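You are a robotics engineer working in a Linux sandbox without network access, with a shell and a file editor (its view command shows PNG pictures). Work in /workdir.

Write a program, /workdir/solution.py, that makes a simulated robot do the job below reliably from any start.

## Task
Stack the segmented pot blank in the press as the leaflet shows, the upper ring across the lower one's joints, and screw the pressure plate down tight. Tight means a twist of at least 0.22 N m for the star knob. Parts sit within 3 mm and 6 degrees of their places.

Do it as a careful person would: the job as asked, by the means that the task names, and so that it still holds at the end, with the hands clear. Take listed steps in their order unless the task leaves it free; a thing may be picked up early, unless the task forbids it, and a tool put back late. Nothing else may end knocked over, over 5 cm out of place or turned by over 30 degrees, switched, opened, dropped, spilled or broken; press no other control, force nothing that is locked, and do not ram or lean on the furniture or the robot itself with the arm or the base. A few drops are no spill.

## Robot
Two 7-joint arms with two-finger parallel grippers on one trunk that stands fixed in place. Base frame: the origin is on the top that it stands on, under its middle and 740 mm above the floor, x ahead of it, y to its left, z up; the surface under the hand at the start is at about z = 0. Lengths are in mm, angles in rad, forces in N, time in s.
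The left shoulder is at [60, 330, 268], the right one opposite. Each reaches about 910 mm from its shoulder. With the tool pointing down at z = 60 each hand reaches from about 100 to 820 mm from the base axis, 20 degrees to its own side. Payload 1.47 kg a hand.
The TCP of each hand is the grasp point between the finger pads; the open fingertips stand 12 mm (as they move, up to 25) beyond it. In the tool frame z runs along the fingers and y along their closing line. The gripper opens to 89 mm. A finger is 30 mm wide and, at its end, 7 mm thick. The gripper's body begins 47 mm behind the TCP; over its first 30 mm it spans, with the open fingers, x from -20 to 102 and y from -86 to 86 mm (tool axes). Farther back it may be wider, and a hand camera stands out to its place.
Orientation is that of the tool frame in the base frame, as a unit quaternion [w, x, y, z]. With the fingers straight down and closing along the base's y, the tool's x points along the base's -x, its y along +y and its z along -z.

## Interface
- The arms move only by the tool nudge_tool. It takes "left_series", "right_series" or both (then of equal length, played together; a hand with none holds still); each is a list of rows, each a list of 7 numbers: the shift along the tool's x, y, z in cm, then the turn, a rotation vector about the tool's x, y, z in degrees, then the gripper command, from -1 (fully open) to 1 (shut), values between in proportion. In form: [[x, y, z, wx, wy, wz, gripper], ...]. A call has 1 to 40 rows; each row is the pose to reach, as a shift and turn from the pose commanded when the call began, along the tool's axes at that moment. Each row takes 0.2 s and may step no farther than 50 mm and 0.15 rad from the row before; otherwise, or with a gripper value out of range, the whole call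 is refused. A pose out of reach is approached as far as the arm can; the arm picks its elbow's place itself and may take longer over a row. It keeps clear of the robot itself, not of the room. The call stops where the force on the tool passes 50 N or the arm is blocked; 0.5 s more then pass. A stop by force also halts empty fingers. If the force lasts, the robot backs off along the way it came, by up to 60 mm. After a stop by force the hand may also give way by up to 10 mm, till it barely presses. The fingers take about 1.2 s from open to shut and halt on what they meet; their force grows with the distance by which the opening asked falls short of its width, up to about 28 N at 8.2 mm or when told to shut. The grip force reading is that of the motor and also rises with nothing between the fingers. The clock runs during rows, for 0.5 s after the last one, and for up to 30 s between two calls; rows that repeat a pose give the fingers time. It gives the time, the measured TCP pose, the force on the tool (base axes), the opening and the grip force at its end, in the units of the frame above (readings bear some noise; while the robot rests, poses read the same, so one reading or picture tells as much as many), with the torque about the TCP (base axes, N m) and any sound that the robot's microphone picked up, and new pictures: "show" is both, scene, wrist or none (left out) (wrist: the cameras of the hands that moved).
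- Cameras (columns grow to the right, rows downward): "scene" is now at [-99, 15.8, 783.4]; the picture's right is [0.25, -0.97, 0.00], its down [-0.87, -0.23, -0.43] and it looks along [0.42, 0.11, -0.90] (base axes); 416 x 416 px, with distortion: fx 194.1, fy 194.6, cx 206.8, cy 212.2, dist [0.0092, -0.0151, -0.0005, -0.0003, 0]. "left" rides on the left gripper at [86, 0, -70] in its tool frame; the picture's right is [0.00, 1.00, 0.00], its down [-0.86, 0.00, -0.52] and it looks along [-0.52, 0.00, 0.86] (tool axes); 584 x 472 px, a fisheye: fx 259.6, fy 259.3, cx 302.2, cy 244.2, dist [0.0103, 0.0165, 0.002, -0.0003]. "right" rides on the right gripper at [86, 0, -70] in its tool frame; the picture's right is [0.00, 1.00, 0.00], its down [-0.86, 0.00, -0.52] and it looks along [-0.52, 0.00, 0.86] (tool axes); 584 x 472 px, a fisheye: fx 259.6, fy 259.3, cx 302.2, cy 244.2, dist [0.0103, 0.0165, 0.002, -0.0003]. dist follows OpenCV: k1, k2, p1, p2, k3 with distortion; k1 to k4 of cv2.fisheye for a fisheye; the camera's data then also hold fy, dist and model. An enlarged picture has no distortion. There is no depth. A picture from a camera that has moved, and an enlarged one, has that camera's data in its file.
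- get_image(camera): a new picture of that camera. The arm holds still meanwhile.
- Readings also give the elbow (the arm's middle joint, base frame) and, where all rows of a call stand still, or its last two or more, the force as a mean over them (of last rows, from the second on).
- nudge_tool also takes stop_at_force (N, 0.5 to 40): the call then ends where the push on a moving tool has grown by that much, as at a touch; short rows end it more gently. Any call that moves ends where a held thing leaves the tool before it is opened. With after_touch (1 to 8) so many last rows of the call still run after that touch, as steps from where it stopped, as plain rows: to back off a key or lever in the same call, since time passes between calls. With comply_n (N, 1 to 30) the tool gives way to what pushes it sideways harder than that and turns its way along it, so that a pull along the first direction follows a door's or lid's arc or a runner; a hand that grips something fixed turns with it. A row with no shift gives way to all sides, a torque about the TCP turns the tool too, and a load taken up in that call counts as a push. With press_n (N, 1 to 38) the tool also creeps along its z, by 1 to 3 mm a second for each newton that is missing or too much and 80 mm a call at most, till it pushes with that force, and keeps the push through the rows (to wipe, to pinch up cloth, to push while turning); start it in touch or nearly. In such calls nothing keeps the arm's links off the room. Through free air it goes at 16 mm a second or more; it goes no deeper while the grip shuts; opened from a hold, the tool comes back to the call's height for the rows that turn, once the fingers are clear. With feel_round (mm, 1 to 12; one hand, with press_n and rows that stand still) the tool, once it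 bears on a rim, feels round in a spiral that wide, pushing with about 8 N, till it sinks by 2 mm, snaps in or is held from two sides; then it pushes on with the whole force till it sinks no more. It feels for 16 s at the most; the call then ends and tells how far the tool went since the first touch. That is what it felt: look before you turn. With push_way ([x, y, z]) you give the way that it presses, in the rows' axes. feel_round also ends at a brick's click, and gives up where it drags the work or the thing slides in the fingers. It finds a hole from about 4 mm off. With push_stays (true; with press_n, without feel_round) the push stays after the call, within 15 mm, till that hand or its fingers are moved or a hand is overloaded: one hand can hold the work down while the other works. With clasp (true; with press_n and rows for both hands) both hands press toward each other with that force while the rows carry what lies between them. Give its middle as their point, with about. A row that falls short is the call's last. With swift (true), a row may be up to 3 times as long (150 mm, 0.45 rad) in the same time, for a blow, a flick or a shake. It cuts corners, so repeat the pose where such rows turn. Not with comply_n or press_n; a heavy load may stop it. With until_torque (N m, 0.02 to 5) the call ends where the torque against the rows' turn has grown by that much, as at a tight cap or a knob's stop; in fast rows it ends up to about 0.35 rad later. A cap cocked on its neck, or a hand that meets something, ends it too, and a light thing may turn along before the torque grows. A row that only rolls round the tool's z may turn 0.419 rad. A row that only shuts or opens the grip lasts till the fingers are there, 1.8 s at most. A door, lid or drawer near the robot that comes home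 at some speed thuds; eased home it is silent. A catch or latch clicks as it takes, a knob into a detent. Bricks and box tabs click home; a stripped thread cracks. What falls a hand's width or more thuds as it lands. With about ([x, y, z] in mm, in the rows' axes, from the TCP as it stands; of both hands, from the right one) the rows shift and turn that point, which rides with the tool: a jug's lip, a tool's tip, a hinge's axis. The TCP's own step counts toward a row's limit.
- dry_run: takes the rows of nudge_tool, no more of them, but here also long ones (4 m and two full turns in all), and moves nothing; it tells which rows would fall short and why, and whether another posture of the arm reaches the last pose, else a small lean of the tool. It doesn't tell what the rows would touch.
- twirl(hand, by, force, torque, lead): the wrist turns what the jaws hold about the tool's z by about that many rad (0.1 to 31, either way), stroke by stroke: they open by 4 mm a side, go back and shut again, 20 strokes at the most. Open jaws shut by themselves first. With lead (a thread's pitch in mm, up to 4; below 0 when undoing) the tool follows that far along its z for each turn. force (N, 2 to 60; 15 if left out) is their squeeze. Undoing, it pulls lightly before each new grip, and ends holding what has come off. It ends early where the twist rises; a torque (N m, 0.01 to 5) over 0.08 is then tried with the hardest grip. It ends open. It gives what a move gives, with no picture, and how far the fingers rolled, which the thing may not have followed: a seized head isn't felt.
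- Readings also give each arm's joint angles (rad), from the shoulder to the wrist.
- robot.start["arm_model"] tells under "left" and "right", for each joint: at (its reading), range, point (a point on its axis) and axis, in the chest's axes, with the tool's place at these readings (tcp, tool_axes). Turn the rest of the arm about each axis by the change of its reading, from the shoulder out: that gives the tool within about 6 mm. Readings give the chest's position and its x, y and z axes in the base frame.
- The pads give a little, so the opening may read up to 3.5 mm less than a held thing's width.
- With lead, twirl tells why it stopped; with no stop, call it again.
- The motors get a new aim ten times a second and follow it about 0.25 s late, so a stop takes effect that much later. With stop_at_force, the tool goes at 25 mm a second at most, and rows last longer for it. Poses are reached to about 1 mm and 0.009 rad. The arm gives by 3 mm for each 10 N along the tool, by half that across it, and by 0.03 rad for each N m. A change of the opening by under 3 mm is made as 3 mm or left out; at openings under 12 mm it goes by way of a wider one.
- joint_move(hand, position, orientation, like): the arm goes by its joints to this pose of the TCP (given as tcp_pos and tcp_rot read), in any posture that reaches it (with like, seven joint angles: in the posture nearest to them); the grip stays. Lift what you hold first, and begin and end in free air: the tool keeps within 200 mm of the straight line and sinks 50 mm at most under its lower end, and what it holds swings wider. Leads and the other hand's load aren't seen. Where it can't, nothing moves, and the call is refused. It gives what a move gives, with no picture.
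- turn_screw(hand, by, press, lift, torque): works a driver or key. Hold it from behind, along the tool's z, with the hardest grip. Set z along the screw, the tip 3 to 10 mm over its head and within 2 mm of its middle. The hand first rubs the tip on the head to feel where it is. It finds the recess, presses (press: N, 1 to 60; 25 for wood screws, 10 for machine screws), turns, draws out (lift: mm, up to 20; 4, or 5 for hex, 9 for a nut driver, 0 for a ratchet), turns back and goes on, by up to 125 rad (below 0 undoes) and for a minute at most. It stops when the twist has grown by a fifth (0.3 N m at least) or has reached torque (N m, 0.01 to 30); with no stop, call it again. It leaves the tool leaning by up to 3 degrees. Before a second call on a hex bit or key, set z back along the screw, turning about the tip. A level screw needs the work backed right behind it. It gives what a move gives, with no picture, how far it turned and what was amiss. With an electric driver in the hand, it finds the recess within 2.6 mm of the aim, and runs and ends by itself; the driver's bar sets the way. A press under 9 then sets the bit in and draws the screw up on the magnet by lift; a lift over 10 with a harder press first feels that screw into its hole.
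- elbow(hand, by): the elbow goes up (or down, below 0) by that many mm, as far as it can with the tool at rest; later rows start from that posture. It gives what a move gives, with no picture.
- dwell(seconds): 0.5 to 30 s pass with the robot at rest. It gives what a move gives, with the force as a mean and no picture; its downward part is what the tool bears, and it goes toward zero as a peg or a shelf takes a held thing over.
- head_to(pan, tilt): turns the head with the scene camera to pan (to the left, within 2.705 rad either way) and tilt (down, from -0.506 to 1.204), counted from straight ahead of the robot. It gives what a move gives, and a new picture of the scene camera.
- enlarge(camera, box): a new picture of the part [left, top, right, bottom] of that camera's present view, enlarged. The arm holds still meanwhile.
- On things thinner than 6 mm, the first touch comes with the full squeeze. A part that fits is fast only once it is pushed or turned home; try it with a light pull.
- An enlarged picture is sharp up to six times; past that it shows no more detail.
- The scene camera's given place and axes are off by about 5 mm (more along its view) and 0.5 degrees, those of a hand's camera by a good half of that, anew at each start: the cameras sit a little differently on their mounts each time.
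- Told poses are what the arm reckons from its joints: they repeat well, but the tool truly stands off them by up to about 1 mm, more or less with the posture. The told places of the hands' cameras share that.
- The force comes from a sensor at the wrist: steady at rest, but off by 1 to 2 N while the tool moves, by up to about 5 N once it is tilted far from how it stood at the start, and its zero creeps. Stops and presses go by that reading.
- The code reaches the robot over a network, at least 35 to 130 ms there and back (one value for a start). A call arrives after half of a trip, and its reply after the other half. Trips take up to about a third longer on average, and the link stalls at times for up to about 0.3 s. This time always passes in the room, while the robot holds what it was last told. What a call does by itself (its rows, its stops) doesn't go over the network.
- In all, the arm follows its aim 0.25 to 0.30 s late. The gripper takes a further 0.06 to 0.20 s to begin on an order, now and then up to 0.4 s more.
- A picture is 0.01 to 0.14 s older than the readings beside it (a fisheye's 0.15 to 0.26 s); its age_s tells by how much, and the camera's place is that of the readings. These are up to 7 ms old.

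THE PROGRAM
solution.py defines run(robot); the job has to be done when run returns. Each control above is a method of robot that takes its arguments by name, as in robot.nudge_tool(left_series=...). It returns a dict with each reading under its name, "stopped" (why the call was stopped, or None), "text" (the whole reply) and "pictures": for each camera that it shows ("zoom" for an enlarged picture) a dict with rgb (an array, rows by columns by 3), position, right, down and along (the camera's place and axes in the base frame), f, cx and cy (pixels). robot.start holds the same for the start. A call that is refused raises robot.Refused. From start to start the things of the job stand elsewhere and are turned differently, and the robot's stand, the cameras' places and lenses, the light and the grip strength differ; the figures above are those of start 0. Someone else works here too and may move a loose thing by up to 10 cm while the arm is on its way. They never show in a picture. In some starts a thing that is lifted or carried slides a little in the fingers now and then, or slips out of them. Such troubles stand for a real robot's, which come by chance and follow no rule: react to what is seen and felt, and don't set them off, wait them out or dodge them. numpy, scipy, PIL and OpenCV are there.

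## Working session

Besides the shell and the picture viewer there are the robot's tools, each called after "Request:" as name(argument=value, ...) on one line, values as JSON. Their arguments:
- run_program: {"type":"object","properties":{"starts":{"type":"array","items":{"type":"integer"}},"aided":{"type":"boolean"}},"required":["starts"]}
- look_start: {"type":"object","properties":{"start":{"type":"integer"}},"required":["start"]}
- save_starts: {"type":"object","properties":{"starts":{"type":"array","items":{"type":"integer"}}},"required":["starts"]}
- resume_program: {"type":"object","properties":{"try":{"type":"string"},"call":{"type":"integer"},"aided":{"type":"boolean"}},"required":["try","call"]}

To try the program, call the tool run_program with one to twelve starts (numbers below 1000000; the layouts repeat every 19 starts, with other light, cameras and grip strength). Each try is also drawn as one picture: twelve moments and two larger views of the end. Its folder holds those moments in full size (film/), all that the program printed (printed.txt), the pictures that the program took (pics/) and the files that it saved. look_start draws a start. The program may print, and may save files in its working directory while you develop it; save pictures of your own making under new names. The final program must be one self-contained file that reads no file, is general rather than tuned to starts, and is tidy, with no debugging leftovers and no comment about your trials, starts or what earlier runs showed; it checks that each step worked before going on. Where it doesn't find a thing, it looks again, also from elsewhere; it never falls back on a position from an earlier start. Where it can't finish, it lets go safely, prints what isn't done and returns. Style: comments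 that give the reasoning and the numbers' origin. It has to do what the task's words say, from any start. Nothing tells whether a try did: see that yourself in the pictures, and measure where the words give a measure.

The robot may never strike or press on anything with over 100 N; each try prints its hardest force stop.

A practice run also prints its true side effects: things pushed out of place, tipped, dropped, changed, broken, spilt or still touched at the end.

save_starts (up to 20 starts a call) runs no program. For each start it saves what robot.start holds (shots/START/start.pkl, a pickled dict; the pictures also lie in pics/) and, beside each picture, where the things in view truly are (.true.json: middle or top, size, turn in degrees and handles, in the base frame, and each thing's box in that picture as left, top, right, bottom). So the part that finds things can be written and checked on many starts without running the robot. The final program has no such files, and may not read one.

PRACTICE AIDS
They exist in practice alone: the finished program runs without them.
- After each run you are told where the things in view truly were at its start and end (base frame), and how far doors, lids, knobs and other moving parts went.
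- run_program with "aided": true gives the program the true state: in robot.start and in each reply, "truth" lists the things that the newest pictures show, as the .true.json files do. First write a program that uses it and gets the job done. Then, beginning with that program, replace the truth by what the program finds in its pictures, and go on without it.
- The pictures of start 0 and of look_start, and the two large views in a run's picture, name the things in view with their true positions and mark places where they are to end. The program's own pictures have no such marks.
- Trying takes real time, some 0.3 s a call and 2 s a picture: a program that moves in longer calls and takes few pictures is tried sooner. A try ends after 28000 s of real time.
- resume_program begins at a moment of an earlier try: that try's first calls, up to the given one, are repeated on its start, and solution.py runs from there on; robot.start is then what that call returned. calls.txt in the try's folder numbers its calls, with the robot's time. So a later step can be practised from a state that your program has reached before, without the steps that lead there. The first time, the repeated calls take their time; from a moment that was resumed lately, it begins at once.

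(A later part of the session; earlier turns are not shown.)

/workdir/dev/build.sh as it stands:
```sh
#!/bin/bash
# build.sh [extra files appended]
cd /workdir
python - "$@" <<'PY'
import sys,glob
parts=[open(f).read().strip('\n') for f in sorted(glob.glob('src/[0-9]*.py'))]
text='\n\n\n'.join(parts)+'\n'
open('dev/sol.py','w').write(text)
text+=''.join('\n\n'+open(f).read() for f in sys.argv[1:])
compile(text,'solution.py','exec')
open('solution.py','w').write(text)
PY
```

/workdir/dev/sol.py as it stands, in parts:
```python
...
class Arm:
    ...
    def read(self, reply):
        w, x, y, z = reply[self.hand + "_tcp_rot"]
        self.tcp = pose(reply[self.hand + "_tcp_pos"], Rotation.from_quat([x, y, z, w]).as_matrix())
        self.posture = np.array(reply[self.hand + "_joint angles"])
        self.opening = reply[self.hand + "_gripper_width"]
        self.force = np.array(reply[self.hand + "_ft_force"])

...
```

```bash
cd /workdir; cat src/70_job.py; cat dev/debug.py dev/drops2.py
```

```text
# ------------------------------------------------------------------------------------------------
# Handling the parts
# ------------------------------------------------------------------------------------------------
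TRIES = 16          # steps that may be spent on one part; it takes one if all goes well
CRAMPED = 5.0       # a pick that costs more comes so near the robot's body that it is often refused
KNOB_TORQUE = 0.33  # N m: half as much again as the 0.22 that count as tight
KNOB_TURNS = 2 * np.pi * (ROD_TOP - 5 - KNOB_PLACE.frame[2, 3]) / ROD_PITCH     # from the thread's start to the hub


class Job(Rig):
    def __init__(self, robot):
        super().__init__(robot)
        self.held = None        # the pick by which a part is in a hand
        self.in_doubt = False   # whether the stack has to be looked over before going on
        self.sought = set()     # the names that a search has not made up, since the last fall
        self.tight = False

    def call(self, name, **arguments):
        reply = super().call(name, **arguments)
        if self.held and self.held.arm.opening < self.held.grip.width - 5:      # the pads give by up to 3.5 mm
            pick, self.held = self.held, None
            pick.arm.load, pick.arm.aim = NO_LOAD, pick.arm.tcp.copy()
            self.fell_at, self.sought = pick.arm.tcp[:3, 3], set()
            raise Slipped(pick)
        return reply

    # Choosing -----------------------------------------------------------------------------------
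    def entry(self, arm, place, grip):
        """The postures for bringing a part to its place by this grip, and the spin of a round one."""
        spins = [0.0]
        if place.name not in WOODS:
            # The wrist has the most room to turn with the camera pointing away from the shoulder.
            away = azimuth(arm.press[:3, 3] - arm.kinematics.shoulder)
            spins = away - azimuth((arm.press @ grip.frame)[:3, 0]) + np.array([0.0, 0.8, -0.8])
        solids = self.solids(rod=False)
        for spin in spins:
            postures = arm.postures_for([frame @ grip.frame for frame in way_in(place, arm.press, spin)],
                                        grip.width, solids, False)
            if postures:
                return postures, spin
        return [], 0.0

    def direct_pick(self, parts, place):
        """The easiest way to take one of these parts straight to the place, or None."""
        picks = [Pick(self, arm, part, grip) for part in parts if part.flat for grip in plain_grips(part, place.leans)
                 for arm in self.arms.values() if arm.press is not None]
        best, least = None, np.inf
        for pick in sorted(picks, key=lambda pick: pick.cost):
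            if pick.cost >= least:
                break
            postures = self.entry(pick.arm, place, pick.grip)[0]
            # An upright hand needs the least room between the neighbours.
            cost = pick.cost + postures[0][0] + 4 * abs(pick.grip.lean - place.leans[0]) if postures else np.inf
            if cost < least:
                best, least = pick, cost
        return best

    def awkward_pick(self, parts, groups=awkward_grips):
        """The best way to get at one of these parts at all, or None."""
        for ranked in zip_longest(*map(groups, parts), fillvalue=()):
            picks = [Pick(self, arm, part, grip) for part, group in zip(parts, ranked) for grip in group
                     for arm in self.arms.values()]
            picks = [pick for pick in picks if pick.postures]
            if picks:
                return min(picks, key=lambda pick: pick.cost + pick.grip.weakness)
        return None

    def free_spot(self, pick, place):
        """A near spot where the held part can be set down and then be taken well."""
        arm, part = pick.arm, pick.part
        x, y = np.meshgrid(np.arange(150, 520, 30), np.arange(self.span[0], self.span[1], 30))
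        spots = np.c_[x.ravel(), y.ravel(), np.full(x.size, 5.0)]
        room, reach = self.room_at(spots)
        room -= PLATE_RADIUS if part.shape is PLATE else SEG_LENGTH / 2
        costs = norm(spots - arm.tcp[:3, 3]) + 8 * np.maximum(0, 45 - room) + 3 * np.maximum(0, 300 - reach)
        spots = spots[[i for i in np.argsort(costs) if room[i] > 15][:40:4]]
        axes = arm.tcp[:3, :3] @ pick.grip.frame[:3, :3].T
        lying = turn_z(azimuth(axes[:, 0])) @ pick.rest
        fallback = None
        for rolls in ([0.0],) if pick.rest[2, 2] > 0.9 else ([TIP_BACK, -TIP_BACK], [0.0]):
            for spot, spin, roll in product(spots, np.radians([0, 45, -45, 90, -90, 135, -135, 180]), rolls):
                there = on_bench(part, turn_z(spin) @ lying @ turn([roll, 0, 0]), *spot[:2])
                down = Pick(self, arm, there, pick.grip)
                if down.cost < 4 + 3 * abs(roll):
                    fallback = fallback or down
                    if place is None or not there.flat:
                        return down
                    onward = self.direct_pick([there], place)
                    if onward and onward.cost < CRAMPED:
                        return down
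        if fallback is None:
            raise Trouble(f"there is no free spot for the {part.name}")
        return fallback

    # Taking and setting down ----------------------------------------------------------------------
    def approach(self, pick):
        """Takes a close look at the part and brings the fingertips to just above it; gives the grip's pose."""
        arm, part, grip = pick.arm, pick.part, pick.grip
        arm.set_opening(pick.opening)
        part.failed.add(pick.tag)           # until it has worked
        arm.travel(pick.postures)
        expected = part.frame
        view = arm.look()
        self.take_in(view)
        if part not in self.loose:
            raise Trouble(f"the {part.name} is not where it was")
        part.frame, clarity = self.measure([view], part, 4)
        debug("pick", part.name, arm.hand, grip.tag, pick.opening, pick.cost, part.frame, clarity)
        if clarity < (1.7 if part.middle[2] < BOARD_TOP else 1.4):
            self.loose.remove(part)
            raise Trouble(f"what lies there is no {part.name}")
        # A round part looks the same after a sixth of a turn, a segment on its side after half of
        # one: keep the turn that the grip counts from.
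        spin = azimuth(part.frame[:3, 0]) - azimuth(expected[:3, 0])
        back = wrap(spin, part.shape.period if part.flat else np.pi) - spin
        part.frame = turned_about(part.middle, back * part.up, part.frame)
        _, above, tool = way_down(part, grip)
        change = inverse(expected @ grip.frame) @ tool
        if norm(change[:3, 3]) > 15 or norm(turn_between(np.eye(3), change[:3, :3])) > 0.3 or pad_gap(
                tool, pick.opening, self.solids(without=part)) < 0.5:
            raise Trouble(f"the {part.name} lies otherwise than it seemed to")

        if not arm.can_move(tool):
            raise Unreachable(f"the {arm.hand} arm may not go down to the {part.name}")
        if arm.feel(above, step=10):
            raise Trouble(f"the hand met something above the {part.name}")
        arm.settle(above[:3, 3])
        return tool

    def take(self, pick):
        arm, part, grip = pick.arm, pick.part, pick.grip
        tool = self.approach(pick)
        if arm.feel(shifted(arm.aim, -CLEAR * part.up), step=4) and arm.tcp[2, 3] > tool[2, 3] + 2:
            raise Trouble(f"the fingers met something at the {part.name}")
        arm.settle(tool[:3, 3], guard=TOUCH)
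        arm.set_opening(0)
        debug("gripped", arm.opening, arm.tcp[:3, 3] - tool[:3, 3], arm.force)
        if not -4 < arm.opening - grip.width < 3:
            arm.set_opening(pick.opening)
            raise Trouble(f"the fingers missed the {part.name}")
        self.loose.remove(part)
        part.failed.clear()
        self.held, arm.load = pick, load_balls(part, grip.frame)
        arm.shift(HOVER * UP)

    def way_out(self, pick):
        """The level shift towards the most room that is free for the part and for the hand on it, or None."""
        part, ways = pick.part, at_height(circle(45, 24), 0.0)
        outline = part.middle + 0.9 * (part.solids()[0].corners() - part.middle)
        room, reach = self.room_at(outline + np.multiply.outer([0.2, 0.6, 1.0], ways)[:, :, None], part)
        gains = np.minimum(np.minimum(room, reach - 150).min(2), 40).sum(0)
        for i in np.argsort(-gains):
            tools = [shifted(part.frame @ pick.grip.frame, share * ways[i]) for share in (0, 0.5, 1)]
            if room[:, i].min() > 0 and pick.arm.postures_for(tools, 0, self.solids(without=part), False):
                return ways[i]
        return None

    def drag(self, part):
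        """Draws a part that the fingers can't get round into the open, under the shut fingertips."""
        pick = self.awkward_pick([part], pressing_grips)
        way = pick and self.way_out(pick)
        if way is None:
            self.loose.remove(part)             # to be looked for afresh
            raise Trouble(f"the {part.name} cannot be got at")
        arm = pick.arm
        self.approach(pick)
        arm.set_opening(0)
        arm.feel(shifted(arm.aim, -(CLEAR + 5) * part.up), step=2)
        arm.shift(-1.5 * UP)                    # some 5 N, by which the pads hold it better than the bench does
        arm.shift(way, guard=2 * TOUCH, step=3)
        debug("dragged", way, arm.force)
        arm.shift(HOVER * UP)
        self.loose.remove(part)
        arm.set_opening(FULL_OPENING)
        self.take_in(arm.look())

    def let_go(self, spare):
        arm, self.held = self.held.arm, None
        arm.load = NO_LOAD
        arm.set_opening(arm.opening + spare)

    def put_aside(self, place):
        """Sets the held part down on the bench; a segment that lay on its side is tipped back."""
        pick = self.held
        arm = pick.arm
        down = self.free_spot(pick, place)
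        tool = down.part.frame @ pick.grip.frame
        arm.travel(down.postures)
        arm.feel(shifted(tool, 12 * UP), step=10)
        arm.feel(shifted(tool, -5 * UP), step=2)
        debug("put aside", down.part.frame, arm.tcp[:3, 3] - tool[:3, 3])
        self.let_go(down.opening - pick.grip.width)
        arm.shift(-25 * arm.aim[:3, 2], step=5)
        arm.shift(HOVER * UP)
        self.take_in(arm.look())

    # Into the press ---------------------------------------------------------------------------------
    def line_up(self, place, spin):
        """Measures the held part and the press in one picture; gives the tool's pose at the seat."""
        arm, part, grip = self.held.arm, self.held.part, self.held.grip
        view = arm.look()
        # One picture can't tell a shift along the line of sight, but a part only slides downwards.
        part.frame, clarity = locate([view], part.shape, arm.tcp @ inverse(grip.frame), (0.39, 0.39, 3, 0.01, 0.01, 0.01))
        debug("line up", place.title, "slid", grip.frame @ inverse(arm.tcp) @ part.frame, clarity)
        if clarity < 1.35:
            raise Trouble(f"the {part.name} has shifted too far in the fingers")
        part.frame[2, 3] = min(part.frame[2, 3], (arm.tcp @ inverse(grip.frame))[2, 3] + 0.5)
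        grip.frame = inverse(part.frame) @ arm.tcp
        return way_in(place, self.press_in(arm, [view], [part]), spin)[2] @ grip.frame

    def bring(self, place):
        """Carries the held part to just above its place; gives the tool's pose at the seat."""
        arm, grip = self.held.arm, self.held.grip
        postures, spin = self.entry(arm, place, grip)
        arm.travel(postures)
        if arm.feel(way_in(place, arm.press, spin)[1] @ grip.frame, step=10):
            raise Trouble(f"the {place.name} met something on its way in")
        return self.line_up(place, spin)

    def seat_segment(self, place):
        arm, part = self.held.arm, self.held.part
        tool = self.bring(place)
        outward = self.press[:3, :3] @ place.outward
        # The ring's joints are half a millimetre wide, but a segment is a wedge: 3 mm farther out it
        # has 2 mm on either side. So it goes down out there, to just above what bears it, and then in.
        clear = (2 + FENCE_HEIGHT * (place in LOWER_RING)) * UP
        out = shifted(tool, 3 * outward + clear)
        arm.move(shifted(out, (arm.aim[2, 3] - out[2, 3]) * UP), guard=TOUCH, step=5)
        if arm.feel(out, step=4) and arm.tcp[2, 3] > out[2, 3] + 1.5:
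            raise Trouble(f"the {place.title} met something above its place")
        debug("out", arm.tcp[:3, 3] - out[:3, 3], arm.force)
        if not arm.move(shifted(tool, clear), guard=TOUCH, step=1):
            arm.settle(tool[:3, 3], guard=TOUCH)
        debug("in", arm.tcp[:3, 3] - tool[:3, 3], arm.force)
        arm.shift(-clear - 2 * UP, guard=TOUCH, step=1)
        if arm.tcp[2, 3] > tool[2, 3] + 1.5:
            arm.feel(shifted(arm.aim, (tool[2, 3] - 2 - arm.aim[2, 3]) * UP), step=1)
        debug("down", arm.tcp[:3, 3] - tool[:3, 3], arm.force)
        if arm.tcp[2, 3] > tool[2, 3] + 4.5:        # from less, it slides off the channel's sloped wall
            raise Trouble(f"the {place.title} does not go down")
        self.let_go(4.5)
        debug("open", arm.opening, arm.force)
        part.frame = arm.press @ place.frame
        self.placed[place] = part
        arm.shift(30 * UP, step=10)
        arm.shift(45 * outward + 25 * UP)
        view = arm.look()
        frame, clarity = self.measure([view], part, 1.5)
        miss = place.miss(self.press_in(arm, [view]), frame)
        debug("placed", inverse(arm.press @ place.frame) @ frame, clarity, miss)
        # A finished ring gets a closer look in any case, before it is covered.
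        self.in_doubt |= clarity < 1.4 or miss > 0.7 or all(each in self.placed for each in place.ring)

    def review(self):
        """Measures the uncovered segments from three sides; those out of place count as loose again."""
        arm, views = self.views_round(self.press[:3, 3])
        press = self.press_in(arm, views)
        for place in self.uncovered():
            part = self.placed[place]
            part.frame, clarity = self.measure(views, part, 4)
            debug("review", place.title, inverse(press @ place.frame) @ part.frame, clarity)
            if clarity < 1.4 or place.miss(press, part.frame) > 0.8:
                print(f"The {place.title} is out of place.")
                del self.placed[place]
                if clarity >= 1.4:
                    self.loose.append(part)
        self.in_doubt = False

    def onto_rod(self, place):
        """Lowers the held plate or knob over the rod's tip; gives the tool's pose at the seat."""
        arm = self.held.arm
        tool = self.bring(place)
        arm.move(shifted(tool, (arm.aim[2, 3] - tool[2, 3]) * UP))
        arm.settle(tool[:3, 3])
        # The tool's height at which the part's underside is level with the rod's top.
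        on_tip = tool[2, 3] + ROD_TOP - place.frame[2, 3]
        arm.feel(shifted(arm.aim, (on_tip - 4 - arm.aim[2, 3]) * UP), step=1.5)
        debug("on rod", arm.tcp[:3, 3] - tool[:3, 3], arm.tcp[2, 3] - on_tip, arm.force)
        if arm.tcp[2, 3] > on_tip - 2.5:
            reply = self.call("nudge_tool", show="none", press_n=6, feel_round=4,
                              **{arm.hand + "_series": arm.rows(arm.aim, 1)})
            arm.aim = pose(arm.tcp[:3, 3], arm.aim[:3, :3])
            debug("felt round", reply["stopped"], reply["text"].splitlines()[-3:], arm.tcp[:3, 3] - tool[:3, 3])
        if arm.tcp[2, 3] > on_tip - 2.5:
            raise Trouble(f"the {place.title} does not go on the rod")
        return tool

    def seat_plate(self, place):
        arm, part = self.held.arm, self.held.part
        tool = self.onto_rod(place)
        for height, step in ((4, 4), (-3, 1)):
            arm.feel(shifted(arm.aim, (tool[2, 3] + height - arm.aim[2, 3]) * UP), step=step)
        debug("down", arm.tcp[:3, 3] - tool[:3, 3], arm.force)
        if arm.tcp[2, 3] > tool[2, 3] + 3:
            raise Trouble("the plate does not go down on the ring")
        self.let_go(12)
        part.frame = arm.press @ place.frame
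        self.placed[place] = part
        arm.shift(HOVER * UP)

    def screw_down(self, arm, seat):
        """Twirls the knob till the twist is there; gives the angle that took, or None."""
        rolled = 0.0
        while rolled < 2 * KNOB_TURNS:
            reply = self.call("twirl", hand=arm.hand, by=25, lead=ROD_PITCH, torque=KNOB_TORQUE, force=20)
            arm.aim, arm.asked_opening = arm.tcp.copy(), arm.opening
            rolled += max(reply["fingers rolled"], 1.0)
            debug("twirl", reply["fingers rolled"], reply["strokes"], arm.tcp[:3, 3] - seat[:3, 3], arm.opening)
            if "torque" in (reply["stopped"] or ""):
                return rolled
            # The open hand drifts from stroke to stroke: back to where the knob should be by now.
            to_go = max(KNOB_TURNS - rolled, 0) * ROD_PITCH / (2 * np.pi)
            arm.move(pose(seat[:3, 3] + to_go * UP, arm.aim[:3, :3]), guard=TOUCH)
        return None

    def seat_knob(self, place):
        pick = self.held
        arm, part = pick.arm, pick.part
        tool = self.onto_rod(place)
        arm.feel(shifted(arm.aim, -6 * UP), step=1)         # the thread begins 5 mm down the bore
        debug("thread", arm.tcp[:3, 3] - tool[:3, 3], arm.force)
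        self.held, arm.load = None, NO_LOAD                 # the rod holds it from here on
        part.frame = arm.press @ place.frame
        self.placed[place] = part
        rolled = self.screw_down(arm, pose(np.r_[arm.tcp[:2, 3], tool[2, 3]]))
        self.tight = rolled is not None and rolled > 0.7 * KNOB_TURNS       # an earlier twist is a cocked knob's
        if rolled and not self.tight:
            self.call("twirl", hand=arm.hand, by=-31, lead=-ROD_PITCH, force=20)
            arm.aim = arm.tcp.copy()
            if arm.opening < KNOB_WIDTH + 2:                # it ends holding what has come off
                del self.placed[place]
                self.held, arm.load, arm.asked_opening = pick, load_balls(part, pick.grip.frame), 0
                raise Trouble("the knob jammed on the thread")
        arm.set_opening(KNOB_WIDTH + 21)
        arm.shift(HOVER * UP)

    # The whole job ----------------------------------------------------------------------------------
    def recover(self, place, trouble):
        """Gets the hands clear and empty."""
        for arm in self.arms.values():
            if arm.tcp[2, 3] < 150:
                arm.shift(min(150 - arm.tcp[2, 3], 75) * UP)
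        if self.held:
            self.put_aside(place)
        elif isinstance(trouble, Slipped):
            arm = trouble.pick.arm
            arm.set_opening(FULL_OPENING)
            self.take_in(arm.look())

    def make_room(self, part):
        """For a part that can't be taken: puts its nearest neighbour aside, or else drags it."""
        places = {self.placed[place]: place for place in self.uncovered()}
        gaps = {other: other.solids()[0].distance(apply(part.frame, part.shape.edges[:, :3])).min()
                for other in (*self.loose, *places) if other is not part}
        for other in sorted(gaps, key=gaps.get):
            pick = self.awkward_pick([other]) if gaps[other] < 25 else None         # a finger needs less than that
            if pick:
                if other in places:
                    self.loose.append(self.placed.pop(places[other]))
                self.take(pick)
                self.put_aside(None)
                return
        self.drag(part)

    def clear_away(self, stray):
        self.in_doubt = True
        pick = self.awkward_pick([stray])
        if pick:
            self.take(pick)
            self.put_aside(None)
        else:
            self.make_room(stray)

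    def fill(self, place):
        """Takes a part to its place, or at least to a spot from which it can be taken there."""
        parts = self.lying(place.name)
        if not parts:
            self.sought.discard(place.name)
            raise Trouble(f"no {place.name} is to be found")
        parts = [part for part in parts if part.frame[2, 3] > BOARD_TOP - 1] or parts      # clear the press first
        direct = self.direct_pick(parts, place)
        awkward = None if direct and direct.cost < CRAMPED else self.awkward_pick(parts)
        if direct and not (awkward and awkward.cost < direct.cost - 2):
            self.take(direct)
            {"plate": self.seat_plate, "knob": self.seat_knob}.get(place.name, self.seat_segment)(place)
        elif awkward:
            self.take(awkward)
            self.put_aside(place)
        else:
            self.make_room(parts[0])

    def next_step(self, place):
        """A part that is not accounted for may lie in the press, so it is found and cleared away first."""
        missing = [name for name in COLOURS if self.short_of(name) and name not in self.sought]
        strays = [part for part in self.loose if part.stray]
        if strays:
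            self.clear_away(strays[0])
        elif missing:
            self.search(missing[0])
            if self.short_of(missing[0]):
                self.sought.add(missing[0])
        elif self.in_doubt:
            self.review()
        else:
            self.fill(place)

    def work(self):
        """Fills the places in the leaflet's order, and tries again where something goes wrong."""
        trouble, tries = None, dict.fromkeys(PLACES, 0)
        while self.to_do():
            place = self.to_do()[0]
            tries[place] += 1
            if tries[place] > TRIES:
                raise Trouble(f"the {place.title} has had its {TRIES} tries")
            try:
                if trouble:
                    self.recover(place, trouble)
                    trouble = None
                self.next_step(place)
            except Trouble as caught:
                print(f"At the {place.title}: {caught}.")
                trouble = caught
                low = [arm for arm in self.arms.values() if norm((arm.tcp - self.press)[:2, 3]) < 130]
                self.in_doubt |= bool(low) and not isinstance(caught, Unreachable)

    def withdraw(self):
        """Sets down what a hand still holds, and takes the hands clear."""
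        for step in (lambda: self.recover(None, None), *(arm.park for arm in self.arms.values())):
            try:
                step()
            except (Trouble, self.robot.Refused) as trouble:
                print(f"While withdrawing: {trouble}.")


def run(robot):
    job = Job(robot)
    try:
        job.survey()
        debug([(part.name, part.middle.round()) for part in job.loose])
        job.work()
    except (Trouble, robot.Refused) as trouble:
        print(f"Giving up: {trouble}.")
    job.withdraw()
    missing = [place.title for place in job.to_do()] + ["screwing the knob tight"] * (not job.tight)
    print("Not done: " + ", ".join(missing) + "." if missing else "The blank is stacked and the knob is tight.")
def debug(*things):
    def show(t):
        if isinstance(t,np.ndarray) and t.shape==(4,4):
            return '(%.1f %.1f %.1f | %.1f %.1f %.1f)'%(*t[:3,3],*np.degrees(Rotation.from_matrix(t[:3,:3]).as_rotvec()))
        if isinstance(t,np.ndarray): return '['+' '.join('%.1f'%v for v in t.ravel())+']'
        if isinstance(t,(float,np.floating)): return '%.2f'%t
        if isinstance(t,(tuple,list)): return '<'+' '.join(show(v) for v in t)+'>'
        return str(t)
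    with open('debug.txt','a') as f: f.write('%d '%CALLS[0]+' '.join(show(t) for t in things)+'\n')
CALLS=[0]
_call=Rig.call
def _counted(self,name,**kw):
    r=_call(self,name,**kw); CALLS[0]=r['t']
    if r['stopped']: debug('STOP',name,r['stopped'].split('; the comm')[0].replace('the force on the tool changed by as much as was asked','F'),len(kw.get('left_series') or kw.get('right_series') or []),*[(a.tcp[:3,3],a.force) for a in self.arms.values() if not a.parked])
    return r
Rig.call=_counted
_print=print
def print(*a): debug('PRINT',*a); _print(*a)
_call2=Rig.call
def _refusing(self,name,**kw):
    try: return _call2(self,name,**kw)
    except self.robot.Refused as e:
        if name=='joint_move':
            a=self.arms[kw['hand']]; path=np.linspace(a.posture,kw['like'],15); g=a.gaps_now(path)[0]
            debug('REFUSED',str(e)[:50],kw['hand'],np.round(a.posture,2).tolist(),np.round(kw['like'],2).tolist(),np.array(kw['position']),'gaps',g[0],g.min(),g[-1])
        else: debug('REFUSED',name,str(e)[:150])
        raise
Rig.call=_refusing
_fill=Job.fill
def _keeping(self,place):
    import pickle,os
    S=dict(press=self.press,leaflet=self.leaflet,span=self.span,loose=[(p.name,p.frame,p.doubt) for p in self.loose],
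           placed={k.title:p.frame for k,p in self.placed.items()},arms={h:(a.press,a.mount,a.aim,a.asked_opening,a.parked) for h,a in self.arms.items()})
    pickle.dump(S,open('state_%04d.pkl'%CALLS[0],'wb')); debug('FILL',place.title)
    return _fill(self,place)
Job.fill=_keeping
_seat=Job.seat_segment
DROPS={}
def _dropping(self,place):
    rng=DROPS.setdefault('rng',np.random.default_rng(int(abs(self.press[0,3]*1000+self.press[1,3]*777))))
    plan=DROPS.setdefault('plan',set(rng.choice(12,4,replace=False).tolist()))
    i=PLACES.index(place)
    if i not in plan: return _seat(self,place)
    plan.remove(i); pick=self.held; arm=pick.arm
    r=rng.choice([rng.uniform(25,75),rng.uniform(75,125)]); a=rng.uniform(0,7)
    for _ in range(20):
        spot=self.press[:3,3]+r*heading(a)+175*UP
        try: arm.travel_to(pose(spot,tool_axes(rng.uniform(0,7),rng.uniform(-.2,.2)))); break
        except Unreachable: a+=1
    low=110 if r>95 else 150
    arm.shift((low-175)*UP)
    debug('DROP',r,place.title)
    self.let_go(40)
    self.fell_at,self.sought=arm.tcp[:3,3],set()
    raise Slipped(pick)
Job.seat_segment=_dropping
```

```bash
cd /workdir; dev/build.sh dev/debug.py dev/drops2.py; python -c "import ast;ast.parse(open('solution.py').read())"; python -m pyflakes dev/sol.py 2>&1 | grep -v "undefined name 'debug'" | head
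```

```text
python3.13: No module named pyflakes
```

Request:
run_program(starts=[3,5,1,7,12,15], aided=true)

```text
start 3: the program ran to its end; ended at 1456 s after 775 calls; force stops 0; side effects: none; picture: runs/022_start3/film.png
truly, at the start (base frame, mm): walnut segment middle [146.0, 537.0, 11.0], turned -54.0 degrees; walnut segment middle [169.0, -235.0, 11.0], turned 35.0 degrees; maple segment middle [464.0, 286.0, 11.0], turned 75.0 degrees; maple segment middle [301.0, 16.0, 11.0], turned -48.0 degrees; padauk segment middle [127.0, 120.0, 11.0], turned -177.0 degrees; padauk segment middle [405.0, 618.0, 11.0], turned -155.0 degrees; walnut segment middle [191.0, -69.0, 11.0], turned -19.0 degrees; walnut segment middle [383.0, -24.0, 11.0], turned 45.0 degrees; maple segment middle [425.0, 404.0, 11.0], turned 78.0 degrees; maple segment middle [181.0, 55.0, 11.0], turned -144.0 degrees; padauk segment middle [181.0, 393.0, 11.0], turned 35.0 degrees; padauk segment middle [169.0, 267.0, 11.0], turned -168.0 degrees; pressure plate middle [418.0, -227.0, 16.0], turned -70.0 degrees; star knob middle [303.0, 455.0, 12.0], turned -53.0 degrees; leaflet middle [621.0, 212.0, 133.0], turned -92.0 degrees
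truly, at the end (base frame, mm): walnut segment middle [394.0, 214.0, 51.0], turned 120.0 degrees; walnut segment middle [300.0, 190.0, 29.0], turned -90.0 degrees; maple segment middle [464.0, 286.0, 11.0], turned 75.0 degrees; maple segment middle [325.0, 147.0, 29.0], turned -30.0 degrees; padauk segment middle [374.0, 146.0, 29.0], turned 30.0 degrees; padauk segment middle [325.0, 234.0, 29.0], turned -150.0 degrees; walnut segment middle [400.0, 189.0, 29.0], turned 90.0 degrees; walnut segment middle [300.0, 202.0, 52.0], turned -32.0 degrees; maple segment middle [375.0, 234.0, 29.0], turned 150.0 degrees; maple segment middle [217.0, 119.0, 12.0], turned -60.0 degrees; padauk segment middle [181.0, 393.0, 11.0], turned 35.0 degrees; padauk segment middle [169.0, 267.0, 11.0], turned -168.0 degrees; pressure plate middle [418.0, -227.0, 16.0], turned -70.0 degrees; star knob middle [303.0, 455.0, 12.0], turned -53.0 degrees; cork guard middle [275.0, 945.0, 12.0], turned 90.0 degrees; drilled spike block middle [410.0, 900.0, 14.0], turned -90.0 degrees
At the first walnut segment of the lower ring: the walnut slipped out of the fingers.
At the first maple segment of the lower ring: the maple slipped out of the fingers.
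At the first walnut segment of the upper ring: the walnut slipped out of the fingers.
At the second walnut segment of the upper ring: no walnut is to be found.
At the second walnut segment of the upper ring: no walnut is to be found.
At the second walnut segment of the upper ring: no walnut is to be found.
At the second walnut segment of the upper ring: no walnut is to be found.
At the second walnut segment of the upper ring: no walnut is to be found.
At the second walnut segment of the upper ring: no walnut is to be found.
Giving up: the second walnut segment of the upper ring has had its 16 tries.
Not done: second walnut segment of the upper ring, first maple segment of the upper ring, second maple segment of the upper ring, first padauk segment of the upper ring, second padauk segment of the upper ring, pressure plate, star knob, screwing the knob tight.

start 5: the program ran to its end; ended at 1652 s after 930 calls; force stops 0; side effects: none; picture: runs/022_start5/film.png
truly, at the start (base frame, mm): walnut segment middle [200.0, 358.0, 11.0], turned 149.0 degrees; walnut segment middle [129.0, -160.0, 11.0], turned 132.0 degrees; maple segment middle [273.0, 533.0, 11.0], turned -142.0 degrees; maple segment middle [193.0, -75.0, 11.0], turned 164.0 degrees; padauk segment middle [293.0, -38.0, 11.0], turned -71.0 degrees; padauk segment middle [444.0, 386.0, 11.0], turned -139.0 degrees; walnut segment middle [395.0, -88.0, 11.0], turned 82.0 degrees; walnut segment middle [458.0, 19.0, 11.0], turned -42.0 degrees; maple segment middle [437.0, 630.0, 11.0], turned 92.0 degrees; maple segment middle [200.0, 198.0, 11.0], turned 81.0 degrees; padauk segment middle [426.0, 498.0, 11.0], turned -167.0 degrees; padauk segment middle [280.0, 465.0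, 11.0], turned 177.0 degrees; pressure plate middle [382.0, -220.0, 16.0], turned 94.0 degrees; star knob middle [341.0, 384.0, 12.0], turned 81.0 degrees; leaflet middle [624.0, 190.0, 133.0], turned -90.0 degrees
truly, at the end (base frame, mm): walnut segment middle [150.0, 38.0, 11.0], turned -58.0 degrees; walnut segment middle [300.0, 190.0, 29.0], turned 90.0 degrees; maple segment middle [420.0, 459.0, 11.0], turned -179.0 degrees; maple segment middle [325.0, 147.0, 29.0], turned -30.0 degrees; padauk segment middle [325.0, 234.0, 29.0], turned -150.0 degrees; padauk segment middle [240.0, 9.0, 11.0], turned -121.0 degrees; walnut segment middle [400.0, 190.0, 29.0], turned 90.0 degrees; walnut segment middle [394.0, 216.0, 51.0], turned 120.0 degrees; maple segment middle [359.0, 8.0, 11.0], turned 1.0 degrees; maple segment middle [376.0, 233.0, 29.0], turned 150.0 degrees; padauk segment middle [375.0, 147.0, 29.0], turned 30.0 degrees; padauk segment middle [337.0, 174.0, 43.0], turned 124.0 degrees; pressure plate middle [382.0, -220.0, 16.0], turned 94.0 degrees; star knob middle [341.0, 384.0, 12.0], turned 81.0 degrees; drilled spike block middle [410.0, 900.0, 14.0], turned -90.0 degrees
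At the first walnut segment of the lower ring: the walnut slipped out of the fingers.
At the first padauk segment of the lower ring: the padauk slipped out of the fingers.
At the second walnut segment of the upper ring: the walnut slipped out of the fingers.
At the second padauk segment of the upper ring: the padauk slipped out of the fingers.
At the second walnut segment of the upper ring: the padauk cannot be got at.
At the second walnut segment of the upper ring: the padauk cannot be got at.
At the second walnut segment of the upper ring: the padauk cannot be got at.
At the second walnut segment of the upper ring: the padauk cannot be got at.
At the second walnut segment of the upper ring: the padauk cannot be got at.
At the second walnut segment of the upper ring: the padauk cannot be got at.
At the second walnut segment of the upper ring: the padauk cannot be got at.
Giving up: the second walnut segment of the upper ring has had its 16 tries.
Not done: second walnut segment of the upper ring, first maple segment of the upper ring, second maple segment of the upper ring, first padauk segment of the upper ring, second padauk segment of the upper ring, pressure plate, star knob, screwing the knob tight.

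start 1: the program ran to its end; ended at 1332 s after 761 calls; force stops 0; side effects: none; picture: runs/022_start1/film.png
truly, at the start (base frame, mm): walnut segment middle [467.0, 184.0, 11.0], turned 23.0 degrees; walnut segment middle [364.0, -112.0, 11.0], turned 70.0 degrees; maple segment middle [386.0, 495.0, 11.0], turned 80.0 degrees; maple segment middle [103.0, -137.0, 11.0], turned 112.0 degrees; padauk segment middle [442.0, -202.0, 11.0], turned 48.0 degrees; padauk segment middle [349.0, 382.0, 11.0], turned 55.0 degrees; walnut segment middle [291.0, -137.0, 11.0], turned -106.0 degrees; walnut segment middle [208.0, -90.0, 11.0], turned 37.0 degrees; maple segment middle [197.0, 251.0, 11.0], turned -16.0 degrees; maple segment middle [285.0, -249.0, 11.0], turned 141.0 degrees; padauk segment middle [350.0, 189.0, 11.0], turned -86.0 degrees; padauk segment middle [196.0, 26.0, 11.0], turned -147.0 degrees; pressure plate middle [410.0, -415.0, 16.0], turned 76.0 degrees; star knob middle [183.0, 350.0, 12.0], turned -66.0 degrees; leaflet middle [620.0, 52.0, 133.0], turned -90.0 degrees
truly, at the end (base frame, mm): walnut segment middle [306.0, 15.0, 51.0], turned -60.0 degrees; walnut segment middle [400.0, 40.0, 29.0], turned 90.0 degrees; maple segment middle [350.0, 90.0, 51.0], turned 180.0 degrees; maple segment middle [375.0, 83.0, 29.0], turned 150.0 degrees; padauk segment middle [324.0, 84.0, 29.0], turned -150.0 degrees; padauk segment middle [375.0, -4.0, 29.0], turned 30.0 degrees; walnut segment middle [300.0, 41.0, 29.0], turned -90.0 degrees; walnut segment middle [394.0, 65.0, 51.0], turned 120.0 degrees; maple segment middle [350.0, -10.0, 51.0], turned 180.0 degrees; maple segment middle [324.0, -3.0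, 29.0], turned 150.0 degrees; padauk segment middle [393.0, 13.0, 51.0], turned -120.0 degrees; padauk segment middle [306.0, 65.0, 51.0], turned -120.0 degrees; pressure plate middle [350.0, 41.0, 78.0], turned 72.0 degrees; star knob middle [350.0, 40.0, 106.0], turned 147.0 degrees; steel spike middle [410.0, 690.0, 52.0], turned 90.0 degrees; drilled spike block middle [410.0, 750.0, 14.0], turned -90.0 degrees
At the second walnut segment of the lower ring: the fingers missed the walnut.
At the second walnut segment of the lower ring: the walnut slipped out of the fingers.
At the second maple segment of the lower ring: the maple slipped out of the fingers.
At the first maple segment of the upper ring: the maple slipped out of the fingers.
At the second padauk segment of the upper ring: the padauk slipped out of the fingers.
The blank is stacked and the knob is tight.

start 7: the program ran to its end; ended at 1359 s after 768 calls; force stops 0; side effects: none; picture: runs/022_start7/film.png
truly, at the start (base frame, mm): walnut segment middle [308.0, 428.0, 11.0], turned 87.0 degrees; walnut segment middle [441.0, -5.0, 11.0], turned -53.0 degrees; maple segment middle [487.0, 562.0, 11.0], turned 35.0 degrees; maple segment middle [302.0, 20.0, 11.0], turned 45.0 degrees; padauk segment middle [471.0, 232.0, 11.0], turned 133.0 degrees; padauk segment middle [196.0, 81.0, 11.0], turned 56.0 degrees; walnut segment middle [305.0, -70.0, 11.0], turned 119.0 degrees; walnut segment middle [72.0, 85.0, 11.0], turned 56.0 degrees; maple segment middle [300.0, 586.0, 11.0], turned 66.0 degrees; maple segment middle [340.0, -272.0, 11.0], turned 92.0 degrees; padauk segment middle [149.0, 173.0, 11.0], turned 122.0 degrees; padauk segment middle [373.0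, 378.0, 11.0], turned 84.0 degrees; pressure plate middle [539.0, -146.0, 16.0], turned 71.0 degrees; star knob middle [512.0, 444.0, 12.0], turned -29.0 degrees; leaflet middle [617.0, 173.0, 133.0], turned -90.0 degrees
truly, at the end (base frame, mm): walnut segment middle [307.0, 165.0, 51.0], turned -60.0 degrees; walnut segment middle [300.0, 191.0, 29.0], turned -91.0 degrees; maple segment middle [350.0, 241.0, 51.0], turned 180.0 degrees; maple segment middle [375.0, 234.0, 29.0], turned 150.0 degrees; padauk segment middle [395.0, 165.0, 51.0], turned 60.0 degrees; padauk segment middle [375.0, 146.0, 29.0], turned 30.0 degrees; walnut segment middle [400.0, 190.0, 29.0], turned 90.0 degrees; walnut segment middle [394.0, 215.0, 51.0], turned -60.0 degrees; maple segment middle [350.0, 139.0, 51.0], turned 0.0 degrees; maple segment middle [325.0, 147.0, 29.0], turned -30.0 degrees; padauk segment middle [306.0, 215.0, 51.0], turned -120.0 degrees; padauk segment middle [325.0, 234.0, 29.0], turned -150.0 degrees; pressure plate middle [350.0, 189.0, 78.0], turned -108.0 degrees; star knob middle [350.0, 190.0, 106.0], turned 108.0 degrees; cork guard middle [275.0, 835.0, 12.0], turned 90.0 degrees; steel spike middle [410.0, 840.0, 52.0], turned 90.0 degrees
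At the first maple segment of the lower ring: the maple slipped out of the fingers.
At the second maple segment of the lower ring: the maple slipped out of the fingers.
At the first padauk segment of the lower ring: the fingers missed the padauk.
At the second padauk segment of the lower ring: the padauk is not where it was.
At the first walnut segment of the upper ring: the walnut slipped out of the fingers.
At the second walnut segment of the upper ring: the walnut slipped out of the fingers.
At the second maple segment of the upper ring: the maple lies otherwise than it seemed to.
At the second maple segment of the upper ring: the maple lies otherwise than it seemed to.
The blank is stacked and the knob is tight.

start 12: the program ran to its end; ended at 1363 s after 733 calls; force stops 0; side effects: none; picture: runs/022_start12/film.png
truly, at the start (base frame, mm): walnut segment middle [163.0, 263.0, 11.0], turned 10.0 degrees; walnut segment middle [434.0, -184.0, 11.0], turned -54.0 degrees; maple segment middle [214.0, 126.0, 11.0], turned -88.0 degrees; maple segment middle [276.0, -340.0, 11.0], turned -70.0 degrees; padauk segment middle [300.0, -239.0, 11.0], turned -7.0 degrees; padauk segment middle [421.0, 157.0, 11.0], turned 130.0 degrees; walnut segment middle [268.0, -147.0, 11.0], turned 119.0 degrees; walnut segment middle [190.0, -266.0, 11.0], turned 55.0 degrees; maple segment middle [311.0, 142.0, 11.0], turned 59.0 degrees; maple segment middle [135.0, 2.0, 11.0], turned -122.0 degrees; padauk segment middle [79.0, 114.0, 11.0], turned 33.0 degrees; padauk segment middle [293.0, 417.0, 11.0], turned -172.0 degrees; pressure plate middle [456.0, -439.0, 16.0], turned -109.0 degrees; star knob middle [372.0, 270.0, 12.0], turned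 74.0 degrees; leaflet middle [621.0, -79.0, 133.0], turned -92.0 degrees
truly, at the end (base frame, mm): walnut segment middle [394.0, 15.0, 51.0], turned 120.0 degrees; walnut segment middle [303.0, 11.0, 51.0], turned -146.0 degrees; maple segment middle [325.0, -54.0, 29.0], turned -30.0 degrees; maple segment middle [276.0, -340.0, 11.0], turned -70.0 degrees; padauk segment middle [375.0, -54.0, 29.0], turned 30.0 degrees; padauk segment middle [484.0, 194.0, 11.0], turned 131.0 degrees; walnut segment middle [400.0, -10.0, 29.0], turned 90.0 degrees; walnut segment middle [300.0, -10.0, 29.0], turned -90.0 degrees; maple segment middle [376.0, 34.0, 29.0], turned 150.0 degrees; maple segment middle [135.0, 2.0, 11.0], turned -122.0 degrees; padauk segment middle [79.0, 114.0, 11.0], turned 33.0 degrees; padauk segment middle [325.0, 34.0, 29.0], turned -150.0 degrees; pressure plate middle [456.0, -439.0, 16.0], turned -109.0 degrees; star knob middle [372.0, 270.0, 12.0], turned 74.0 degrees; cork guard middle [275.0, 745.0, 12.0], turned 90.0 degrees; cork guard middle [275.0, 690.0, 12.0], turned 90.0 degrees
At the second padauk segment of the lower ring: the fingers missed the padauk.
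At the first walnut segment of the upper ring: the walnut slipped out of the fingers.
At the second walnut segment of the upper ring: no walnut is to be found.
At the second walnut segment of the upper ring: no walnut is to be found.
At the second walnut segment of the upper ring: no walnut is to be found.
At the second walnut segment of the upper ring: no walnut is to be found.
At the second walnut segment of the upper ring: no walnut is to be found.
At the second walnut segment of the upper ring: no walnut is to be found.
Giving up: the second walnut segment of the upper ring has had its 16 tries.
Not done: second walnut segment of the upper ring, first maple segment of the upper ring, second maple segment of the upper ring, first padauk segment of the upper ring, second padauk segment of the upper ring, pressure plate, star knob, screwing the knob tight.

start 15: the program ran to its end; ended at 1633 s after 873 calls; force stops 1, the hardest at 50 N; side effects: none; picture: runs/022_start15/film.png
truly, at the start (base frame, mm): walnut segment middle [412.0, 389.0, 11.0], turned -94.0 degrees; walnut segment middle [247.0, -81.0, 11.0], turned -106.0 degrees; maple segment middle [126.0, 170.0, 11.0], turned -142.0 degrees; maple segment middle [159.0, -274.0, 11.0], turned 13.0 degrees; padauk segment middle [560.0, -184.0, 11.0], turned -78.0 degrees; padauk segment middle [352.0, 234.0, 11.0], turned 55.0 degrees; walnut segment middle [427.0, -89.0, 11.0], turned -150.0 degrees; walnut segment middle [175.0, -9.0, 11.0], turned 132.0 degrees; maple segment middle [204.0, 257.0, 11.0], turned 113.0 degrees; maple segment middle [323.0, -88.0, 11.0], turned -46.0 degrees; padauk segment middle [191.0, 539.0, 11.0], turned 109.0 degrees; padauk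 segment middle [426.0, 292.0, 11.0], turned 73.0 degrees; pressure plate middle [407.0, -397.0, 16.0], turned 162.0 degrees; star knob middle [313.0, 420.0, 12.0], turned -165.0 degrees; leaflet middle [592.0, 156.0, 133.0], turned -91.0 degrees
truly, at the end (base frame, mm): walnut segment middle [400.0, 90.0, 29.0], turned 90.0 degrees; walnut segment middle [300.0, 90.0, 29.0], turned -90.0 degrees; maple segment middle [376.0, 133.0, 29.0], turned 150.0 degrees; maple segment middle [349.0, 142.0, 51.0], turned 180.0 degrees; padauk segment middle [306.0, 117.0, 51.0], turned -120.0 degrees; padauk segment middle [326.0, 134.0, 29.0], turned -150.0 degrees; walnut segment middle [307.0, 65.0, 51.0], turned -60.0 degrees; walnut segment middle [394.0, 115.0, 51.0], turned -60.0 degrees; maple segment middle [325.0, 47.0, 29.0], turned -30.0 degrees; maple segment middle [350.0, 40.0, 51.0], turned 0.0 degrees; padauk segment middle [394.0, 65.0, 51.0], turned 60.0 degrees; padauk segment middle [376.0, 47.0, 29.0], turned 30.0 degrees; pressure plate middle [350.0, 91.0, 78.0], turned 157.0 degrees; star knob middle [350.0, 90.0, 106.0], turned -147.0 degrees; cork guard middle [275.0, 735.0, 12.0], turned 90.0 degrees; cork guard middle [275.0, 790.0, 12.0], turned 90.0 degrees
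At the first walnut segment of the lower ring: the walnut slipped out of the fingers.
At the first maple segment of the lower ring: the maple slipped out of the fingers.
At the first maple segment of the lower ring: the fingers missed the maple.
At the first maple segment of the lower ring: the fingers missed the maple.
At the first maple segment of the lower ring: the maple lies otherwise than it seemed to.
At the second walnut segment of the lower ring: what lies there is no maple.
At the second walnut segment of the lower ring: the right arm was stopped on its way (stopped (right hand): the force on the tool passed its limit at 50 N (the readings are from after the stop); the commanded pose is now the measured one).
At the second maple segment of the upper ring: the maple slipped out of the fingers.
At the first padauk segment of the upper ring: the padauk slipped out of the fingers.
The blank is stacked and the knob is tight.
```

```bash
cd /workdir; tail -n 120 runs/022_start12/debug.txt | cut -c1-200 | head -90; ls runs/022_start12/pics | tail -30
```

```text
818     stray? 0.29 1.37 1.15 (304.3 11.1 39.7 | 1.5 0.7 -146.6)
818     stray? 0.29 1.35 1.14 (304.8 11.4 39.3 | 3.4 1.3 -146.3)
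818     stray? 0.24 1.01 0.74 (298.1 19.2 49.9 | 82.7 19.6 33.1)
818     stray? 0.25 1.00 0.74 (297.8 19.1 50.1 | 82.3 19.9 33.4)
818     stray? 0.29 1.36 1.15 (303.9 10.8 61.4 | -172.2 -51.3 -3.9)
818 stray walnut [350.9 -10.0 0.0] None
841     stray? 0.31 1.37 1.17 (303.7 10.6 62.0 | -172.0 -52.0 -2.1)
841     stray? 0.31 1.37 1.16 (304.4 10.9 40.1 | 1.4 0.0 -146.9)
841     stray? 0.28 0.96 0.73 (309.3 1.6 50.1 | 32.7 -101.7 -115.1)
841     stray? 0.30 1.37 1.17 (303.8 10.4 61.6 | -171.7 -50.5 -1.4)
841     stray? 0.31 1.37 1.17 (303.5 10.4 61.5 | -172.3 -50.9 -2.9)
841     stray? 0.31 1.37 1.17 (304.5 10.9 39.8 | 2.3 0.4 -146.3)
841     stray? 0.31 1.37 1.17 (304.1 10.5 61.9 | -171.8 -51.4 -1.2)
841     stray? 0.30 1.37 1.17 (304.1 11.0 39.7 | 1.9 1.0 -146.9)
841     stray? 0.30 1.37 1.17 (304.4 10.8 39.6 | 2.5 0.3 -146.4)
841     stray? 0.31 1.36 1.16 (303.7 10.4 61.9 | -172.4 -50.4 -1.1)
841 stray walnut [310.9 14.8 0.0] None
863     press (-0.1 0.0 0.0 | 0.0 -0.0 -0.0) 0.87
863 review first walnut segment of the upper ring (-0.2 0.6 -0.0 | 0.0 -0.0 -0.1) 2.30
863 FILL second walnut segment of the upper ring
863 PRINT At the second walnut segment of the upper ring: no walnut is to be found.
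871 parked right <-2.40 0.03 1.20 1.65 0.01 1.70 -0.01>
889 parked left <-2.26 0.02 1.04 1.65 0.02 1.70 -0.02>
908 parked right <-2.40 0.03 1.20 1.65 0.00 1.70 -0.00>
926 parked left <-2.13 0.01 0.91 1.65 0.02 1.70 -0.02>
944 parked right <-2.39 0.02 1.18 1.65 0.01 1.70 -0.01>
961 parked left <-2.37 0.03 1.17 1.65 0.01 1.70 -0.01>
983     stray? 0.26 1.01 0.75 (297.7 19.2 50.3 | 83.6 20.7 33.1)
983     stray? 0.27 1.35 1.12 (305.2 11.4 39.1 | 3.2 0.8 -146.2)
983     stray? 0.28 1.36 1.14 (305.0 11.5 39.4 | 3.2 0.6 -146.8)
983     stray? 0.25 1.03 0.77 (297.7 19.0 50.3 | 83.0 19.6 33.3)
983     stray? 0.28 1.36 1.13 (305.2 11.5 39.3 | 3.3 0.9 -146.9)
983     stray? 0.27 1.37 1.13 (304.8 11.4 39.4 | 2.2 0.6 -146.9)
983     stray? 0.27 1.36 1.13 (304.7 11.5 39.3 | 2.5 1.0 -146.5)
983     stray? 0.27 1.37 1.14 (305.1 11.3 39.2 | 2.9 0.1 -146.8)
983     stray? 0.26 1.01 0.76 (311.9 3.3 49.6 | 30.2 -98.5 -115.7)
983     stray? 0.27 1.36 1.13 (305.1 11.2 39.2 | 3.4 0.1 -146.8)
983 stray walnut [350.9 -10.0 0.0] None
1006     stray? 0.33 1.35 1.17 (303.7 10.7 61.9 | -172.6 -50.9 -1.7)
1006     stray? 0.32 1.36 1.17 (303.9 10.7 62.1 | -171.8 -51.6 -0.6)
1006     stray? 0.33 1.36 1.18 (304.0 10.9 62.0 | -172.2 -52.2 -2.7)
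1006     stray? 0.32 1.36 1.17 (304.1 11.2 39.8 | 1.0 1.2 -146.7)
1006     stray? 0.33 1.36 1.18 (304.0 10.7 61.8 | -171.9 -51.3 -2.3)
1006     stray? 0.30 0.93 0.71 (309.9 2.1 50.5 | 33.6 -102.1 -114.5)
1006     stray? 0.23 1.02 0.71 (300.3 19.1 50.6 | 72.4 18.4 32.8)
1006     stray? 0.33 1.36 1.18 (303.9 10.8 61.9 | 172.4 51.2 1.9)
1006     stray? 0.32 1.36 1.18 (304.3 11.2 39.9 | 1.2 0.5 -146.3)
1006     stray? 0.29 0.93 0.71 (297.6 20.3 52.4 | 93.4 25.4 28.8)
1006 stray walnut [310.9 14.8 0.0] None
1029     press (0.1 0.0 0.0 | 0.0 -0.0 0.0) 0.89
1029 review first walnut segment of the upper ring (-0.2 0.6 -0.0 | 0.0 -0.0 -0.1) 2.30
1029 FILL second walnut segment of the upper ring
1029 PRINT At the second walnut segment of the upper ring: no walnut is to be found.
1037 parked right <-2.41 0.03 1.20 1.65 0.01 1.70 -0.01>
1056 parked left <-2.09 0.02 0.87 1.65 0.02 1.70 -0.02>
1074 parked right <-2.40 0.03 1.19 1.65 0.01 1.70 -0.02>
1092 parked left <-2.40 0.03 1.20 1.65 0.01 1.70 -0.00>
1110 parked right <-2.38 0.03 1.17 1.65 0.01 1.70 -0.01>
1128 parked left <-2.34 0.04 1.14 1.64 0.00 1.70 -0.00>
1149     stray? 0.26 0.97 0.72 (309.6 1.6 49.7 | 31.0 -99.5 -116.1)
1149     stray? 0.24 1.01 0.73 (298.2 19.2 50.5 | 83.1 19.8 32.6)
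1149     stray? 0.23 1.02 0.74 (310.6 1.2 52.9 | 41.2 -114.9 -106.4)
1149     stray? 0.22 1.02 0.73 (299.0 19.7 50.3 | 81.3 20.4 31.9)
1149     stray? 0.27 1.34 1.10 (304.9 10.9 39.8 | 1.5 0.0 -146.7)
1149     stray? 0.27 1.36 1.12 (305.0 11.1 39.8 | 1.3 -0.3 -146.6)
1149     stray? 0.27 1.37 1.13 (304.9 11.4 39.6 | 1.8 1.5 -146.8)
1149     stray? 0.26 0.98 0.72 (309.7 2.0 49.5 | 29.1 -98.2 -116.0)
1149     stray? 0.27 1.36 1.12 (304.6 11.4 39.5 | 1.7 1.7 -146.4)
1149     stray? 0.27 0.99 0.74 (297.7 19.8 52.8 | 94.9 27.4 25.7)
1149 stray walnut [350.9 -10.0 0.0] None
1171     stray? 0.29 1.36 1.13 (304.1 10.7 62.0 | 172.2 51.8 1.2)
1171     stray? 0.29 1.36 1.13 (304.2 11.0 62.0 | 172.1 51.5 1.6)
1171     stray? 0.29 1.35 1.13 (303.8 10.9 61.9 | 172.0 52.0 2.8)
1171     stray? 0.29 1.35 1.13 (304.2 10.8 62.2 | 172.0 52.4 1.6)
1171     stray? 0.28 1.35 1.13 (304.5 11.3 39.8 | 1.5 1.3 -146.4)
1171     stray? 0.28 1.36 1.13 (304.1 10.8 61.8 | -171.5 -51.7 -1.3)
1171     stray? 0.29 1.34 1.12 (303.9 10.5 61.6 | -171.5 -51.2 -2.8)
1171     stray? 0.28 1.34 1.11 (305.1 11.5 40.0 | 2.9 0.9 -146.2)
1171     stray? 0.29 1.35 1.13 (304.1 10.9 62.0 | 172.0 52.6 2.3)
1171     stray? 0.29 1.35 1.13 (304.5 10.7 40.1 | 1.6 -0.5 -146.7)
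1171 stray walnut [310.9 14.8 0.0] None
1193     press (-0.1 0.1 0.0 | 0.0 -0.0 -0.0) 0.81
1193 review first walnut segment of the upper ring (-0.3 0.6 -0.0 | 0.0 -0.0 -0.1) 2.30
1193 FILL second walnut segment of the upper ring
1193 PRINT At the second walnut segment of the upper ring: no walnut is to be found.
1202 parked right <-2.42 0.04 1.22 1.65 0.00 1.70 -0.00>
1220 parked left <-2.12 0.02 0.91 1.65 0.02 1.70 -0.02>
1238 parked right <-2.37 0.03 1.16 1.65 0.01 1.70 -0.01>
1256 parked left <-2.05 0.01 0.83 1.65 0.02 1.70 -0.02>
1274 parked right <-2.30 0.03 1.10 1.64 0.01 1.70 -0.00>
743_left.json
743_left.png
747_right.json
747_right.png
750_right.json
750_right.png
754_left.json
754_left.png
758_left.json
758_left.png
764_right.json
764_right.png
767_zoom.json
767_zoom.png
770_zoom.json
770_zoom.png
773_zoom.json
773_zoom.png
777_zoom.json
777_zoom.png
780_zoom.json
780_zoom.png
783_zoom.json
783_zoom.png
786_zoom.json
786_zoom.png
789_zoom.json
789_zoom.png
792_zoom.json
792_zoom.png
```

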